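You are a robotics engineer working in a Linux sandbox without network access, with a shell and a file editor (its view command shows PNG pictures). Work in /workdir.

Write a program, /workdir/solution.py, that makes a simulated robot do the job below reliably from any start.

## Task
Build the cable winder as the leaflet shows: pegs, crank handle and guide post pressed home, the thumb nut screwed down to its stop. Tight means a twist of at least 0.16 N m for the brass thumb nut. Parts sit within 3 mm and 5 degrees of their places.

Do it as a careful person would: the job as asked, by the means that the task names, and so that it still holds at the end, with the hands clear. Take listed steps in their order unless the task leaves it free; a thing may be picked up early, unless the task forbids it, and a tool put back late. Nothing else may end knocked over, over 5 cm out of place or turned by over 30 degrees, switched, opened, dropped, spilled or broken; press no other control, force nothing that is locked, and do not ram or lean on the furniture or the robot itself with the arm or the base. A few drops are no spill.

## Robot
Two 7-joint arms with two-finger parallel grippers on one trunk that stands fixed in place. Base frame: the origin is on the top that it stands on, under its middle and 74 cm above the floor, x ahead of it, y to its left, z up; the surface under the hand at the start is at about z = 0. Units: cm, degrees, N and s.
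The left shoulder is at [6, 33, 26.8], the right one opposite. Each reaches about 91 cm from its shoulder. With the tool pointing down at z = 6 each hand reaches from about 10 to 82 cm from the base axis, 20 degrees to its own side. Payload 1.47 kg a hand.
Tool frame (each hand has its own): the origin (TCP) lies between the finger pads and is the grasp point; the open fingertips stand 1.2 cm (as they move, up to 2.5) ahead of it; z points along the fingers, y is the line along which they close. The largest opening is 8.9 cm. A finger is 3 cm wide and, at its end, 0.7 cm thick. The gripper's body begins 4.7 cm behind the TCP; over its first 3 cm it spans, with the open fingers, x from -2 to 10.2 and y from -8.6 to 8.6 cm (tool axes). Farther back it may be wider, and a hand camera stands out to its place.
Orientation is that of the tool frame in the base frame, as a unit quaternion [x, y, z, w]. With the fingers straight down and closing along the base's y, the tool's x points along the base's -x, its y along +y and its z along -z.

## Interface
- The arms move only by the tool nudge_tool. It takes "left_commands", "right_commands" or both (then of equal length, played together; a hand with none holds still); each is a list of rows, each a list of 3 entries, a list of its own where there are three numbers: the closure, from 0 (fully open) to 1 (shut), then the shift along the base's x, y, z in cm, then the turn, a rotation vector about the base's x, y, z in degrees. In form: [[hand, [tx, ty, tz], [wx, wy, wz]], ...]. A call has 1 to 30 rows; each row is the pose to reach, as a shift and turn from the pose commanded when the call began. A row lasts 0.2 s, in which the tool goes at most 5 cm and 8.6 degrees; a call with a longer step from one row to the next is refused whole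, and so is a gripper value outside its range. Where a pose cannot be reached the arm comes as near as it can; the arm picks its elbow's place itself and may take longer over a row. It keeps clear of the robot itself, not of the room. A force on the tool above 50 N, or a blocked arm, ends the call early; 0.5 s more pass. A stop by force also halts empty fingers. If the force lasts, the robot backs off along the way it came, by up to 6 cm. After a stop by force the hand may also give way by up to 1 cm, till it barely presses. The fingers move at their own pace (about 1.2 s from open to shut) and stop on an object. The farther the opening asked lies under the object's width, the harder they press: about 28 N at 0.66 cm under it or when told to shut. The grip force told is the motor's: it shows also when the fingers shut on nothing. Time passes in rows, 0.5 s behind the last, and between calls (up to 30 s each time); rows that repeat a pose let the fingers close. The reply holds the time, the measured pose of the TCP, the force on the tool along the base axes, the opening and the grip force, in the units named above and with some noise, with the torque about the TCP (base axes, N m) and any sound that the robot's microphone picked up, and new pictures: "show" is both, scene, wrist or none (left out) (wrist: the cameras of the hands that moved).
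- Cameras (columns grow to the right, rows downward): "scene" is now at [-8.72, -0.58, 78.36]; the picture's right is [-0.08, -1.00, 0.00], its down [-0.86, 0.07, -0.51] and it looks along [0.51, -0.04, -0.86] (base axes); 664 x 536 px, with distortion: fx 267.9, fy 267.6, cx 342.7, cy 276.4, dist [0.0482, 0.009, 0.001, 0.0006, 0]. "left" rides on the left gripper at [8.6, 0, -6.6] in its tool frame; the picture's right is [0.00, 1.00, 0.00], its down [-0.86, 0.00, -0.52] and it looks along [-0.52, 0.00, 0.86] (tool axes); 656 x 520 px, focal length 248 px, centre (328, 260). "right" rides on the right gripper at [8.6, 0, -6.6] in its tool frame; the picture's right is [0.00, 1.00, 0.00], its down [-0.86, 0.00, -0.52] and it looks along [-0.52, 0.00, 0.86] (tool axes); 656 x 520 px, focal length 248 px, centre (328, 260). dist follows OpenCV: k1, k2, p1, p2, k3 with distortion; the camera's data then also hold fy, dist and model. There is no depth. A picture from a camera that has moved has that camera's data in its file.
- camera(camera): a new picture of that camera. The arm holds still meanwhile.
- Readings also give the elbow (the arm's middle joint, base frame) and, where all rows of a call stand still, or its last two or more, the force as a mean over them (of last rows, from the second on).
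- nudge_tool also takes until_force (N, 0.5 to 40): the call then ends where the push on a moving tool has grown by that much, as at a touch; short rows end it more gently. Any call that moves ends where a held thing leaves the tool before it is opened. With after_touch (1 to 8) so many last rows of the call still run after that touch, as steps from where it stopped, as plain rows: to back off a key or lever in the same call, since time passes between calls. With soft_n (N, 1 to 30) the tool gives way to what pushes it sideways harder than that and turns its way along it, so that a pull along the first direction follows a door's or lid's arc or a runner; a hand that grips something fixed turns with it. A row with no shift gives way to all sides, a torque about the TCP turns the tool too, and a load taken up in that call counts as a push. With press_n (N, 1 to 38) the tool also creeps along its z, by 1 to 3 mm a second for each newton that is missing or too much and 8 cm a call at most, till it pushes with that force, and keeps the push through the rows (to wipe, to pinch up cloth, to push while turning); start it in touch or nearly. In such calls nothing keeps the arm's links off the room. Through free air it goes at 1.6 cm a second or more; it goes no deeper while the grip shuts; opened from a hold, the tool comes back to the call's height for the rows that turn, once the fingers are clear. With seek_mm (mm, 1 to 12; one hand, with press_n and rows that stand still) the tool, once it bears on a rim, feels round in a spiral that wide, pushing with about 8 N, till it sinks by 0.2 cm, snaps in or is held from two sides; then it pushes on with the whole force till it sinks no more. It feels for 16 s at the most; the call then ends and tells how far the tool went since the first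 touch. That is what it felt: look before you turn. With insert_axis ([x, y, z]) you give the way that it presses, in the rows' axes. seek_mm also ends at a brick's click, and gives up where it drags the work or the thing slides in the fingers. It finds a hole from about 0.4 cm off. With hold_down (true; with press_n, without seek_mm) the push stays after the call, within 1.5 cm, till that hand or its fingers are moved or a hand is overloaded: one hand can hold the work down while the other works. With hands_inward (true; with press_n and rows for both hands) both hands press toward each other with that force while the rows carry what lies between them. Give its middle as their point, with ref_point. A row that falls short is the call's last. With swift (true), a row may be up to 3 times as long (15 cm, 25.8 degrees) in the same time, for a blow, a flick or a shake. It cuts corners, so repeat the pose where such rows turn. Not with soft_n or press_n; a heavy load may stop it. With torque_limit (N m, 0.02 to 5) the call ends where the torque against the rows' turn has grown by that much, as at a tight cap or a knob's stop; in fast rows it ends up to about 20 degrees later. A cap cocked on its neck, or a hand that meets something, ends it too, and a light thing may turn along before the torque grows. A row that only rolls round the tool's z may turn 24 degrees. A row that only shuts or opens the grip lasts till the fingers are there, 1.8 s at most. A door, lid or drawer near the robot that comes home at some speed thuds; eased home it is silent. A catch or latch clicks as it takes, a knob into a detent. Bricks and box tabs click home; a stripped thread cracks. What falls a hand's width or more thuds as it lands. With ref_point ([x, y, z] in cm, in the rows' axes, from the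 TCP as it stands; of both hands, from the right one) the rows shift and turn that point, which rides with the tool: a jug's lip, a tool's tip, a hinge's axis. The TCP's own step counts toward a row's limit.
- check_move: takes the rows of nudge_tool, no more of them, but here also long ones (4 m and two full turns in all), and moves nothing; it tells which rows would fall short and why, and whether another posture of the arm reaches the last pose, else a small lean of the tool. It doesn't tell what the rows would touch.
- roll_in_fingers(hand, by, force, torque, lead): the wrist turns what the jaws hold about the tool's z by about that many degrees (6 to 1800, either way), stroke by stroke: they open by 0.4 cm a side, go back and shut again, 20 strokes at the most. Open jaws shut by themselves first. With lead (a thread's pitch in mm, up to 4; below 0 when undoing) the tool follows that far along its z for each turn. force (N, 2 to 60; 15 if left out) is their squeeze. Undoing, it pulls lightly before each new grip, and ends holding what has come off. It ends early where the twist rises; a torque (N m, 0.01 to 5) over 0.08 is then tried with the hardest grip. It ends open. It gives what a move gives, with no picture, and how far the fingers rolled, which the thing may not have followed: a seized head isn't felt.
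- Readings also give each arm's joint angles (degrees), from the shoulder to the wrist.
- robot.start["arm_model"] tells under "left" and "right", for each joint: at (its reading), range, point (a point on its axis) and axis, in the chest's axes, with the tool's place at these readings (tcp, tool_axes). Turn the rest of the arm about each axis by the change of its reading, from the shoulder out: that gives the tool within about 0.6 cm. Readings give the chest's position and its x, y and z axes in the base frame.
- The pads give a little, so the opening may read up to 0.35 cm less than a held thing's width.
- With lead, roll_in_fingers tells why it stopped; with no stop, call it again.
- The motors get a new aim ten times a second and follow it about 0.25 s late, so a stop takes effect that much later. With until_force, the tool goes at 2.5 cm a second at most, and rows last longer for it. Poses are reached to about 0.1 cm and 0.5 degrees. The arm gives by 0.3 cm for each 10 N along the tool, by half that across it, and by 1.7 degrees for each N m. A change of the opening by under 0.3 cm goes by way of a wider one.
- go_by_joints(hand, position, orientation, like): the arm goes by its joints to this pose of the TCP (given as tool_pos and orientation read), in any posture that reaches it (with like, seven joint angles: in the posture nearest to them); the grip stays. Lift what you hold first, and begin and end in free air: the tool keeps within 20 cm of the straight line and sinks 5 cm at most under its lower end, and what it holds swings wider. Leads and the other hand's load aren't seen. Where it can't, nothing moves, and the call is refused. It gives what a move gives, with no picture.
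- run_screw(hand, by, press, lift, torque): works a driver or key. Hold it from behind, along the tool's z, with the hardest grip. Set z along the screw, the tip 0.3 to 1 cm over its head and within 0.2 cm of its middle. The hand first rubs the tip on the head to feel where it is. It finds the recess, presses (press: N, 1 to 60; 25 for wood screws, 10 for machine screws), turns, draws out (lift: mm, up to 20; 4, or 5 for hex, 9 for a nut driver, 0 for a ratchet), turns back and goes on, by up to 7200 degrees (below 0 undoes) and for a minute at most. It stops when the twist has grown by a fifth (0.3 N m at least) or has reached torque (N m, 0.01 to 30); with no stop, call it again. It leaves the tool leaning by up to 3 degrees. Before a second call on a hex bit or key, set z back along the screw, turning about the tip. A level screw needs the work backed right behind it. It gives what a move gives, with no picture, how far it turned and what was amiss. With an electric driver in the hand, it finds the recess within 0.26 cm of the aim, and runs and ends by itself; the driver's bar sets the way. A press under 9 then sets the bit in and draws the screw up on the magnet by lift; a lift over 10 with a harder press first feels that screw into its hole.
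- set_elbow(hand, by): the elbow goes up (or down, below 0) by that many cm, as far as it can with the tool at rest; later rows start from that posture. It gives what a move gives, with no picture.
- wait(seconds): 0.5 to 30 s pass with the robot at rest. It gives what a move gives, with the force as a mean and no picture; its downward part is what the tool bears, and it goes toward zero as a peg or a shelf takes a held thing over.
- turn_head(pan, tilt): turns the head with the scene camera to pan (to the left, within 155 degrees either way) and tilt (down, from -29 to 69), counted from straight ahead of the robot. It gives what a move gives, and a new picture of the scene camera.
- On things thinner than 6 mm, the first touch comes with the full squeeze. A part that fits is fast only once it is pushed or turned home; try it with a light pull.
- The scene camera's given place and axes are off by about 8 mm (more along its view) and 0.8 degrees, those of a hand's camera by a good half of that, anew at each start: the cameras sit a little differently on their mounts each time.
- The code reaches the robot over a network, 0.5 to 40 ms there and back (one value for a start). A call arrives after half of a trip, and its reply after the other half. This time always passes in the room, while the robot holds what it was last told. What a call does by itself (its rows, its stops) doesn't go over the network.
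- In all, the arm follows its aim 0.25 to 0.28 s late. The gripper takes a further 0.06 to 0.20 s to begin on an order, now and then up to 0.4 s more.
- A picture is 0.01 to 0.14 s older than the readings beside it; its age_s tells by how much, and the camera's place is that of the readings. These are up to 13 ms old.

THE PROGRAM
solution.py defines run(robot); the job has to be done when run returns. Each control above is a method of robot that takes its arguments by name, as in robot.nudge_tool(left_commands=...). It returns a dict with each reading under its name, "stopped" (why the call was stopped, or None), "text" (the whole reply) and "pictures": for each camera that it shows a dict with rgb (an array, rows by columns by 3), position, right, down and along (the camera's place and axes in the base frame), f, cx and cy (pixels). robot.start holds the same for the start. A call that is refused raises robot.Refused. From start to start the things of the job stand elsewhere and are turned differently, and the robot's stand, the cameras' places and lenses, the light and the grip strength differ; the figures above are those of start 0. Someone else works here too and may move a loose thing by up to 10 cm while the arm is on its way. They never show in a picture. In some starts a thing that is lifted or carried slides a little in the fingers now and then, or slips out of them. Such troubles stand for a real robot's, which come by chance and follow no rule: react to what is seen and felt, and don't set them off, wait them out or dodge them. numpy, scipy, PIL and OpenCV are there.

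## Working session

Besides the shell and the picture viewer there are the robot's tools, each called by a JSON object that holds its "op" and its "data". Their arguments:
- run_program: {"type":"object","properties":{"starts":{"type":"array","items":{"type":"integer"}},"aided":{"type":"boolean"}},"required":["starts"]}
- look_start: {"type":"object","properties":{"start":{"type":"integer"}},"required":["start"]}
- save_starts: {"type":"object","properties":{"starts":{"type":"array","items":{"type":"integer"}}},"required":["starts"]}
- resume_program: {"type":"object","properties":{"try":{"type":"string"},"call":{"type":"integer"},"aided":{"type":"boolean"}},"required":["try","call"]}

Start 0 reads:
clock: 0.0
left_tool_pos: [37.04, 12.67, 35.37]
left_orientation: [-0.001, 1.0, 0.0, 0.0]
left_wrist_force: [-0.1, -0.2, 1.0]
left_wrist_torque: [0.05, -0.01, 0.01]
left_grip_width: 8.88
left_grip_force: 0.1
left_joint angles: [51.9, -21.4, -14.9, 116.8, -5.5, 84.0, -141.4]
left_elbow: [3.28, 38.52, 56.0]
right_tool_pos: [38.66, -25.42, 31.43]
right_orientation: [0.0, 1.0, 0.0, 0.0]
right_wrist_force: [0.1, 0.2, 0.2]
right_wrist_torque: [0.02, 0.0, -0.02]
right_grip_width: 8.9
right_grip_force: 0.0
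right_joint angles: [73.6, -43.0, -42.5, 127.6, -27.6, 87.3, -138.8]
right_elbow: [4.53, -50.62, 51.0]
chest position: [-0.0, -0.01, 26.81]
chest axes: [[1.0, 0.0004, 0.0], [-0.0004, 1.0, 0.0], [0.0, 0.0, 1.0]]
head pan, tilt: [-4.6, 59.1]
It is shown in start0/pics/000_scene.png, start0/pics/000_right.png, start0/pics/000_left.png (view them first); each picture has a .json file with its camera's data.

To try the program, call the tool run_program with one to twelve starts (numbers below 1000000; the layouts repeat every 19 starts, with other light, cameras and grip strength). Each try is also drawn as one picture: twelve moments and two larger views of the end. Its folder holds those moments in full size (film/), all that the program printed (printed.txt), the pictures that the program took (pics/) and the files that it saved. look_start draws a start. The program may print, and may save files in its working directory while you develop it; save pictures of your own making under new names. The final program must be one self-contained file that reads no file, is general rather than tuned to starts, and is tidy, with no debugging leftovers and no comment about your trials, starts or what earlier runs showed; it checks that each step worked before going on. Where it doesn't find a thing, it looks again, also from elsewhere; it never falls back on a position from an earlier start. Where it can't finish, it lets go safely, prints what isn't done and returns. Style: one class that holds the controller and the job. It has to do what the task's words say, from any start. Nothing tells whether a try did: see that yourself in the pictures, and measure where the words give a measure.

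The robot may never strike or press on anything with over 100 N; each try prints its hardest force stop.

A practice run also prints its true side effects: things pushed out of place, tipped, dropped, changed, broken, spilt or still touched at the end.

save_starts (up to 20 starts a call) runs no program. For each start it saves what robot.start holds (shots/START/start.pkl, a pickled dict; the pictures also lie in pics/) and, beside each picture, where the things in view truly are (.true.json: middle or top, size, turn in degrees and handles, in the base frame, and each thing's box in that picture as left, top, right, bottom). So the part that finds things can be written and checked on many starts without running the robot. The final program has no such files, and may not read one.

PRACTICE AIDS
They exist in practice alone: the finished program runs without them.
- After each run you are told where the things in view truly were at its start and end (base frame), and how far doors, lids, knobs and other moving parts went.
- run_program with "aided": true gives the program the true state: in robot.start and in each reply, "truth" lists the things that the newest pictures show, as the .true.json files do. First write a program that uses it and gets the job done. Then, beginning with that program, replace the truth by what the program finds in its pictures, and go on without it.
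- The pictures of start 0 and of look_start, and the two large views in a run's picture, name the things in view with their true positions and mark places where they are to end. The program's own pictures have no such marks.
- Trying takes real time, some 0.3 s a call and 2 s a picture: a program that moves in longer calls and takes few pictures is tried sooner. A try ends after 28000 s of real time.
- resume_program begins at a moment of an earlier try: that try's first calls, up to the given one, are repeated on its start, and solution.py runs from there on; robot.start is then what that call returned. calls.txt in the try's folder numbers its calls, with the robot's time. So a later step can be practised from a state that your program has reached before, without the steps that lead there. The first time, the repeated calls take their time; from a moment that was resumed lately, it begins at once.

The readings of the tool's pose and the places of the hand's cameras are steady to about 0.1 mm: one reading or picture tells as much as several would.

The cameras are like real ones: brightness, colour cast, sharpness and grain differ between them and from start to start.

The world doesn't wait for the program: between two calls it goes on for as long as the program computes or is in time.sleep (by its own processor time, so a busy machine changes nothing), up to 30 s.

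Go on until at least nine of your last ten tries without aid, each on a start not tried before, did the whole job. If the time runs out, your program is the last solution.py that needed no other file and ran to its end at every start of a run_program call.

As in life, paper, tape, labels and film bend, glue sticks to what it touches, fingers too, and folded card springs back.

```bash
cd /workdir; ls -laR . | head -50; cat start0/pics/*.json; nproc; free -g; python3 -c "import cv2, scipy, numpy; print(cv2.__version__, scipy.__version__, numpy.__version__)"; pip list 2>/dev/null
```

```text
.:
total 16
drwxr-xr-x  4 agent agent 4096 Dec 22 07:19 .
drwxr-xr-x 22 root  root  4096 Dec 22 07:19 ..
drwxr-xr-x  2 agent agent 4096 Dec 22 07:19 pics
drwxr-xr-x  3 agent agent 4096 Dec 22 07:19 start0

./pics:
total 8
drwxr-xr-x 2 agent agent 4096 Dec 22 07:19 .
drwxr-xr-x 4 agent agent 4096 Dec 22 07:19 ..

./start0:
total 12
drwxr-xr-x 3 agent agent 4096 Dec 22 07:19 .
drwxr-xr-x 4 agent agent 4096 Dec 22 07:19 ..
drwxr-xr-x 2 agent agent 4096 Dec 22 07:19 pics

./start0/pics:
total 1344
drwxr-xr-x 2 agent agent   4096 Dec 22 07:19 .
drwxr-xr-x 3 agent agent   4096 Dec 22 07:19 ..
-rw-r--r-- 1 agent agent    188 Jan  1  1970 000_left.json
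-rw-r--r-- 1 agent agent 471715 Jan  1  1970 000_left.png
-rw-r--r-- 1 agent agent    195 Jan  1  1970 000_right.json
-rw-r--r-- 1 agent agent 421343 Jan  1  1970 000_right.png
-rw-r--r-- 1 agent agent    270 Jan  1  1970 000_scene.json
-rw-r--r-- 1 agent agent 454819 Jan  1  1970 000_scene.png
{"position": [28.42, 12.71, 41.9], "right": [-0.0002, 1.0, 0.0003], "down": [0.8558, 0.0, 0.5172], "along": [0.5172, 0.0003, -0.8558], "f": 248.4, "cx": 328.0, "cy": 260.0, "age_s": 0.032}{"position": [30.02, -25.31, 38.09], "right": [0.0004, 1.0, -0.0001], "down": [0.8555, -0.0003, 0.5176], "along": [0.5176, -0.0004, -0.8555], "f": 248.4, "cx": 328.0, "cy": 260.0, "age_s": 0.032}{"position": [-8.72, -0.58, 78.36], "right": [-0.0792, -0.9969, 0.0], "down": [-0.8555, 0.068, -0.5134], "along": [0.5118, -0.0407, -0.8582], "f": 267.9, "cx": 342.7, "cy": 276.4, "fy": 267.6, "dist": [0.0482, 0.009, 0.001, 0.0006, 0], "model": "radial", "age_s": 0.031}2
               total        used        free      shared  buff/cache   available
Mem:               3           0           3           0           0           3
Swap:              0           0           0
4.12.0 1.16.1 2.3.5
```

View /workdir/start0/pics/000_scene.png

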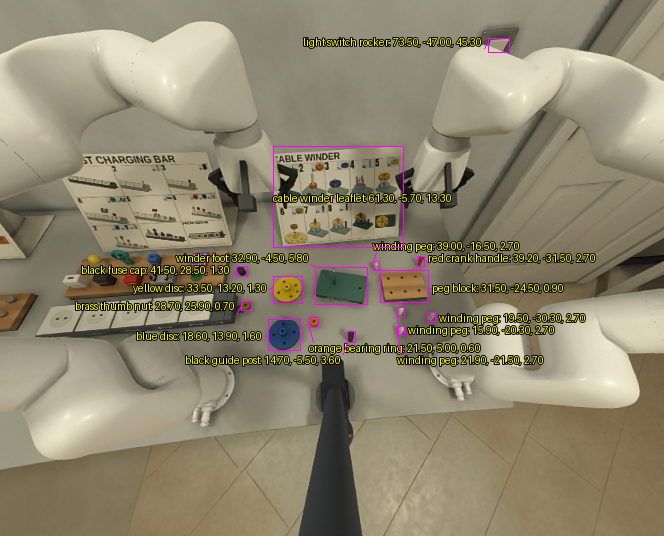

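View /workdir/start0/pics/000_right.png

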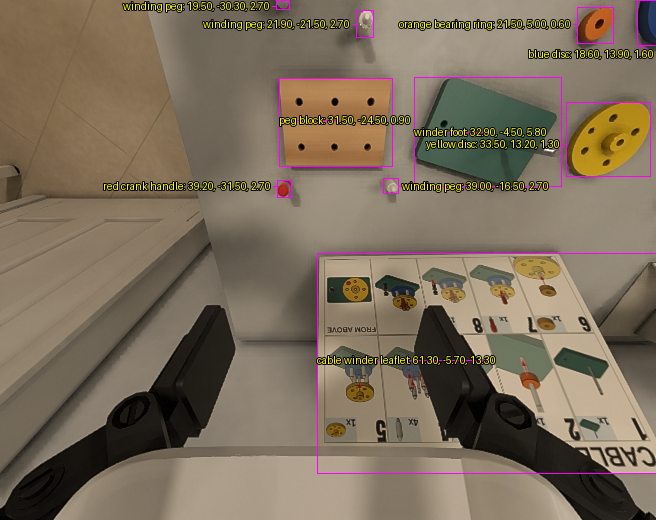

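View /workdir/start0/pics/000_left.png

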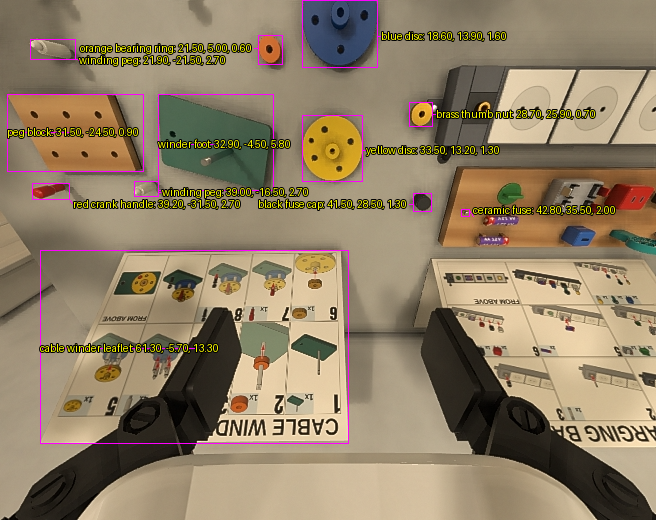

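{"op": "save_starts", "data": {"starts": [0,1,2,3,4,5,6,7,8,9,10,11,12,13,14,15,16,17,18]}}

```text
shots/0: start.pkl, pics/000_scene.true.json, pics/000_right.true.json, pics/000_left.true.json
shots/1: start.pkl, pics/000_scene.true.json, pics/000_right.true.json, pics/000_left.true.json
shots/2: start.pkl, pics/000_scene.true.json, pics/000_right.true.json, pics/000_left.true.json
shots/3: start.pkl, pics/000_scene.true.json, pics/000_right.true.json, pics/000_left.true.json
shots/4: start.pkl, pics/000_scene.true.json, pics/000_right.true.json, pics/000_left.true.json
shots/5: start.pkl, pics/000_scene.true.json, pics/000_right.true.json, pics/000_left.true.json
shots/6: start.pkl, pics/000_scene.true.json, pics/000_right.true.json, pics/000_left.true.json
shots/7: start.pkl, pics/000_scene.true.json, pics/000_right.true.json, pics/000_left.true.json
shots/8: start.pkl, pics/000_scene.true.json, pics/000_right.true.json, pics/000_left.true.json
shots/9: start.pkl, pics/000_scene.true.json, pics/000_right.true.json, pics/000_left.true.json
shots/10: start.pkl, pics/000_scene.true.json, pics/000_right.true.json, pics/000_left.true.json
shots/11: start.pkl, pics/000_scene.true.json, pics/000_right.true.json, pics/000_left.true.json
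shots/12: start.pkl, pics/000_scene.true.json, pics/000_right.true.json, pics/000_left.true.json
shots/13: start.pkl, pics/000_scene.true.json, pics/000_right.true.json, pics/000_left.true.json
shots/14: start.pkl, pics/000_scene.true.json, pics/000_right.true.json, pics/000_left.true.json
shots/15: start.pkl, pics/000_scene.true.json, pics/000_right.true.json, pics/000_left.true.json
shots/16: start.pkl, pics/000_scene.true.json, pics/000_right.true.json, pics/000_left.true.json
shots/17: start.pkl, pics/000_scene.true.json, pics/000_right.true.json, pics/000_left.true.json
shots/18: start.pkl, pics/000_scene.true.json, pics/000_right.true.json, pics/000_left.true.json
```

```bash
cd /workdir; ls -R shots/0; cat shots/0/pics/000_scene.true.json; echo; python3 -c "
import pickle
d=pickle.load(open('shots/0/start.pkl','rb'))
for k,v in d.items():
    if k=='pictures':
        for c,p in v.items(): print(c,{a:(b if a!='rgb' else b.shape) for a,b in p.items()})
    else: print(k,v)
"
```

```text
shots/0:
pics
start.pkl

shots/0/pics:
000_left.json
000_left.png
000_left.true.json
000_right.json
000_right.png
000_right.true.json
000_scene.json
000_scene.png
000_scene.true.json
{"time_s": 0.0, "things": [{"name": "winder foot", "centre": [32.9, -4.5, 5.8], "size": [15.6, 9.6, 11.6], "yaw": -105.0, "tilt": 0, "foot_top_z": [0.0, 11.6], "box": [315, 267, 367, 304]}, {"name": "orange bearing ring", "centre": [21.5, 5.0, 0.6], "size": [2.8, 2.7, 1.2], "yaw": -130.0, "tilt": 0, "foot_top_z": [0.0, 1.2], "box": [309, 317, 318, 327]}, {"name": "blue disc", "centre": [18.6, 13.9, 1.6], "size": [9.2, 9.2, 3.2], "yaw": 94.0, "tilt": 0, "foot_top_z": [0.0, 3.2], "box": [268, 319, 300, 350]}, {"name": "yellow disc", "centre": [33.5, 13.2, 1.3], "size": [9.2, 9.2, 2.5], "yaw": -67.0, "tilt":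 0, "foot_top_z": [0.0, 2.5], "box": [273, 276, 302, 303]}, {"name": "winding peg", "centre": [15.9, -20.3, 2.7], "size": [1.4, 1.4, 5.3], "yaw": 177.0, "tilt": 0, "foot_top_z": [0.0, 5.3], "box": [397, 326, 404, 335]}, {"name": "winding peg", "centre": [39.0, -16.5, 2.7], "size": [1.4, 1.4, 5.3], "yaw": 4.0, "tilt": 0, "foot_top_z": [0.0, 5.3], "box": [373, 261, 379, 270]}, {"name": "winding peg", "centre": [21.9, -21.5, 2.7], "size": [1.4, 1.4, 5.3], "yaw": -85.0, "tilt": 0, "foot_top_z": [0.0, 5.3], "box": [397, 307, 404, 316]}, {"name": "winding peg", "centre": [19.5, -30.3, 2.7], "size": [1.4, 1.4, 5.3], "yaw": 29.0, "tilt": 0, "foot_top_z": [0.0, 5.3], "box": [427, 312, 435, 321]}, {"name": "brass thumb nut", "centre": [28.7, 25.9, 0.7], "size": [3.0, 2.9, 1.4], "yaw": 137.0, "tilt": 0, "foot_top_z": [0.0, 1.4], "box": [241, 301, 251, 310]}, {"name": "red crank handle", "centre": [39.2, -31.5, 2.7], "size": [1.6, 1.6, 5.3], "yaw": 130.0, "tilt": 0, "foot_top_z": [0.0, 5.3], "box": [417, 256, 424, 266]}, {"name": "black guide post", "centre": [14.7, -5.5, 3.6], "size": [1.8, 1.8, 7.1], "yaw": 97.0, "tilt": 0, "foot_top_z": [0.0, 7.1], "box": [347, 331, 355, 342]}, {"name": "peg block", "centre": [31.5, -24.5, 0.9], "size": [13.6, 10.0, 1.8], "yaw": -90.0, "tilt": 0, "foot_top_z": [0.0, 1.8], "box": [380, 270, 428, 302]}, {"name": "cable winder leaflet", "centre": [61.3, -5.7, 13.3], "size": [42.0, 19.3, 26.5], "yaw": -89.0, "tilt": 0, "foot_top_z": [0.0, 26.5], "box": [273, 146, 403, 247]}, {"name": "black fuse cap", "centre": [41.5, 28.5, 1.3], "size": [2.4, 2.4, 2.6], "yaw": 90.0, "tilt": 0, "foot_top_z": [0.0, 2.6], "box": [236, 266, 247, 276]}, {"name": "ceramic fuse", "centre": [42.8, 35.5, 2.0], "size": [0.6, 0.6, 3.2], "yaw": 90.0, "tilt": 0, "foot_top_z": [0.4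, 3.6]}, {"name": "light switch rocker", "centre": [73.5, -47.0, 45.3], "handles": [[73.6, -47.0, 43.3]], "moves": "turns", "axis": [0.0, -1.0, 0.0], "pivot": [73.6, -47.0, 45.3], "now": 7.0, "shut_open": [-7.0, 7.0], "box": [488, 38, 509, 52]}]}
stopped None
text clock: 0.0
left_tool_pos: [37.04, 12.67, 35.37]
left_orientation: [-0.001, 1.0, 0.0, 0.0]
left_wrist_force: [-0.1, -0.2, 1.0]
left_wrist_torque: [0.05, -0.01, 0.01]
left_grip_width: 8.88
left_grip_force: 0.1
left_joint angles: [51.9, -21.4, -14.9, 116.8, -5.5, 84.0, -141.4]
left_elbow: [3.28, 38.52, 56.0]
right_tool_pos: [38.66, -25.42, 31.43]
right_orientation: [0.0, 1.0, 0.0, 0.0]
right_wrist_force: [0.1, 0.2, 0.2]
right_wrist_torque: [0.02, 0.0, -0.02]
right_grip_width: 8.9
right_grip_force: 0.0
right_joint angles: [73.6, -43.0, -42.5, 127.6, -27.6, 87.3, -138.8]
right_elbow: [4.53, -50.62, 51.0]
chest position: [-0.0, -0.01, 26.81]
chest axes: [[1.0, 0.0004, 0.0], [-0.0004, 1.0, 0.0], [0.0, 0.0, 1.0]]
head pan, tilt: [-4.6, 59.1]
clock 0.0
left_tool_pos [37.04, 12.67, 35.37]
left_orientation [-0.001, 1.0, 0.0, 0.0]
left_wrist_force [-0.1, -0.2, 1.0]
left_wrist_torque [0.05, -0.01, 0.01]
left_grip_width 8.88
left_grip_force 0.1
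left_joint angles [51.9, -21.4, -14.9, 116.8, -5.5, 84.0, -141.4]
left_elbow [3.28, 38.52, 56.0]
right_tool_pos [38.66, -25.42, 31.43]
right_orientation [0.0, 1.0, 0.0, 0.0]
right_wrist_force [0.1, 0.2, 0.2]
right_wrist_torque [0.02, 0.0, -0.02]
right_grip_width 8.9
right_grip_force 0.0
right_joint angles [73.6, -43.0, -42.5, 127.6, -27.6, 87.3, -138.8]
right_elbow [4.53, -50.62, 51.0]
chest position [-0.0, -0.01, 26.81]
chest axes [[1.0, 0.0004, 0.0], [-0.0004, 1.0, 0.0], [0.0, 0.0, 1.0]]
head pan, tilt [-4.6, 59.1]
scene {'position': array([-8.72, -0.58, 78.36]), 'right': array([-0.0792, -0.9969,  0.    ]), 'down': array([-0.8555,  0.068 , -0.5134]), 'along': array([ 0.5118, -0.0407, -0.8582]), 'f': 267.9, 'cx': 342.7, 'cy': 276.4, 'fy': 267.6, 'dist': array([0.0482, 0.009 , 0.001 , 0.0006, 0.    ]), 'model': 'radial', 'age_s': 0.031, 'rgb': (536, 664, 3)}
right {'position': array([ 30.02, -25.31,  38.09]), 'right': array([ 4.e-04,  1.e+00, -1.e-04]), 'down': array([ 8.555e-01, -3.000e-04,  5.176e-01]), 'along': array([ 5.176e-01, -4.000e-04, -8.555e-01]), 'f': 248.4, 'cx': 328.0, 'cy': 260.0, 'age_s': 0.032, 'rgb': (520, 656, 3)}
left {'position': array([28.42, 12.71, 41.9 ]), 'right': array([-2.e-04,  1.e+00,  3.e-04]), 'down': array([0.8558, 0.    , 0.5172]), 'along': array([ 5.172e-01,  3.000e-04, -8.558e-01]), 'f': 248.4, 'cx': 328.0, 'cy': 260.0, 'age_s': 0.032, 'rgb': (520, 656, 3)}
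arm_model {'left': {'at': [51.94, -21.41, -14.95, 116.75, -5.45, 84.03, -141.42], 'range': [[-175.0, 175.0], [-116.0, 118.0], [-175.0, 175.0], [-3.0, 181.0], [-175.0, 175.0], [-95.0, 178.0], [-175.0, 175.0]], 'point': [[6.0, 33.0, 0.0], [6.0, 33.0, 0.0], [-0.59, 41.42, 27.28], [3.38, 38.54, 29.13], [31.11, 17.39, 33.24], [31.11, 17.39, 33.24], [37.06, 12.65, 23.54]], 'axis': [[0.0, 0.0, -1.0], [0.7873, 0.6165, 0.0], [0.2251, -0.2874, -0.931], [0.6126, 0.7848, -0.0942], [-0.7779, 0.6197, 0.1041], [0.6231, 0.7821, 0.0003], [-0.0001, -0.0003, 1.0]], 'slides': [False, False, False, False, False, False, False], 'tcp': [37.06, 12.66, 8.56], 'tool_axes': [[-1.0, -0.0005, -0.0001], [-0.0005, 1.0, 0.0003], [0.0001, 0.0003, -1.0]]}, 'right': {'at': [73.6, -43.04, -42.53, 127.58, -27.56, 87.29, -138.84], 'range': [[-175.0, 175.0], [-116.0, 118.0], [-175.0, 175.0], [-3.0, 181.0], [-175.0, 175.0], [-95.0, 178.0], [-175.0, 175.0]], 'point': [[6.0, -33.0, 0.0], [6.0, -33.0, 0.0], [0.35, -52.19, 21.42], [4.55, -50.47, 24.06], [32.91, -30.44, 29.31], [32.91, -30.44, 29.31], [38.64, -25.44, 19.62]], 'axis': [[0.0, 0.0, 1.0], [-0.9593, 0.2824, 0.0], [-0.1928, -0.6548, 0.7308], [-0.5675, 0.682, 0.4614], [0.752, 0.6575, -0.047], [-0.6583, 0.7528, -0.0009], [0.0007, -0.0005, -1.0]], 'slides': [False, False, False, False, False, False, False], 'tcp': [38.65, -25.45, 4.64], 'tool_axes': [[-1.0, -0.0002, -0.0007], [-0.0002, 1.0, -0.0005], [0.0007, -0.0005, -1.0]]}}
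```

```bash
cd /workdir; python3 -c "
import json
for s in range(19):
    d={}
    print('---',s)
    t=json.load(open(f'shots/{s}/pics/000_scene.true.json'))
    print(type(t), len(t))
" | head; cat shots/0/pics/000_left.true.json
```

```text
--- 0
<class 'dict'> 2
--- 1
<class 'dict'> 2
--- 2
<class 'dict'> 2
--- 3
<class 'dict'> 2
--- 4
<class 'dict'> 2
{"time_s": 0.0, "things": [{"name": "winder foot", "centre": [32.9, -4.5, 5.8], "size": [15.6, 9.6, 11.6], "yaw": -105.0, "tilt": 0, "foot_top_z": [0.0, 11.6], "box": [158, 94, 273, 190]}, {"name": "orange bearing ring", "centre": [21.5, 5.0, 0.6], "size": [2.8, 2.7, 1.2], "yaw": -130.0, "tilt": 0, "foot_top_z": [0.0, 1.2], "box": [258, 35, 282, 64]}, {"name": "blue disc", "centre": [18.6, 13.9, 1.6], "size": [9.2, 9.2, 3.2], "yaw": 94.0, "tilt": 0, "foot_top_z": [0.0, 3.2], "box": [302, 0, 377, 67]}, {"name": "yellow disc", "centre": [33.5, 13.2, 1.3], "size": [9.2, 9.2, 2.5], "yaw": -67.0, "tilt": 0, "foot_top_z": [0.0, 2.5], "box": [302, 115, 362, 181]}, {"name": "winding peg", "centre": [15.9, -20.3, 2.7], "size": [1.4, 1.4, 5.3], "yaw": 177.0, "tilt": 0, "foot_top_z": [0.0, 5.3]}, {"name": "winding peg", "centre": [39.0, -16.5, 2.7], "size": [1.4, 1.4, 5.3], "yaw": 4.0, "tilt": 0, "foot_top_z": [0.0, 5.3], "box": [134, 181, 158, 196]}, {"name": "winding peg", "centre": [21.9, -21.5, 2.7], "size": [1.4, 1.4, 5.3], "yaw": -85.0, "tilt": 0, "foot_top_z": [0.0, 5.3], "box": [30, 39, 75, 59]}, {"name": "winding peg", "centre": [19.5, -30.3, 2.7], "size": [1.4, 1.4, 5.3], "yaw": 29.0, "tilt": 0, "foot_top_z": [0.0, 5.3]}, {"name": "brass thumb nut", "centre": [28.7, 25.9, 0.7], "size": [3.0, 2.9, 1.4], "yaw": 137.0, "tilt": 0, "foot_top_z": [0.0, 1.4], "box": [409, 102, 432, 126]}, {"name": "red crank handle", "centre":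 [39.2, -31.5, 2.7], "size": [1.6, 1.6, 5.3], "yaw": 130.0, "tilt": 0, "foot_top_z": [0.0, 5.3], "box": [32, 183, 69, 199]}, {"name": "black guide post", "centre": [14.7, -5.5, 3.6], "size": [1.8, 1.8, 7.1], "yaw": 97.0, "tilt": 0, "foot_top_z": [0.0, 7.1]}, {"name": "peg block", "centre": [31.5, -24.5, 0.9], "size": [13.6, 10.0, 1.8], "yaw": -90.0, "tilt": 0, "foot_top_z": [0.0, 1.8], "box": [7, 94, 143, 171]}, {"name": "cable winder leaflet", "centre": [61.3, -5.7, 13.3], "size": [42.0, 19.3, 26.5], "yaw": -89.0, "tilt": 0, "foot_top_z": [0.0, 26.5], "box": [40, 250, 348, 443]}, {"name": "black fuse cap", "centre": [41.5, 28.5, 1.3], "size": [2.4, 2.4, 2.6], "yaw": 90.0, "tilt": 0, "foot_top_z": [0.0, 2.6], "box": [413, 193, 431, 211]}, {"name": "ceramic fuse", "centre": [42.8, 35.5, 2.0], "size": [0.6, 0.6, 3.2], "yaw": 90.0, "tilt": 0, "foot_top_z": [0.4, 3.6], "box": [461, 209, 469, 216]}, {"name": "light switch rocker", "centre": [73.5, -47.0, 45.3], "handles": [[73.6, -47.0, 43.3]], "moves": "turns", "axis": [0.0, -1.0, 0.0], "pivot": [73.6, -47.0, 45.3], "now": 7.0, "shut_open": [-7.0, 7.0]}]}
```

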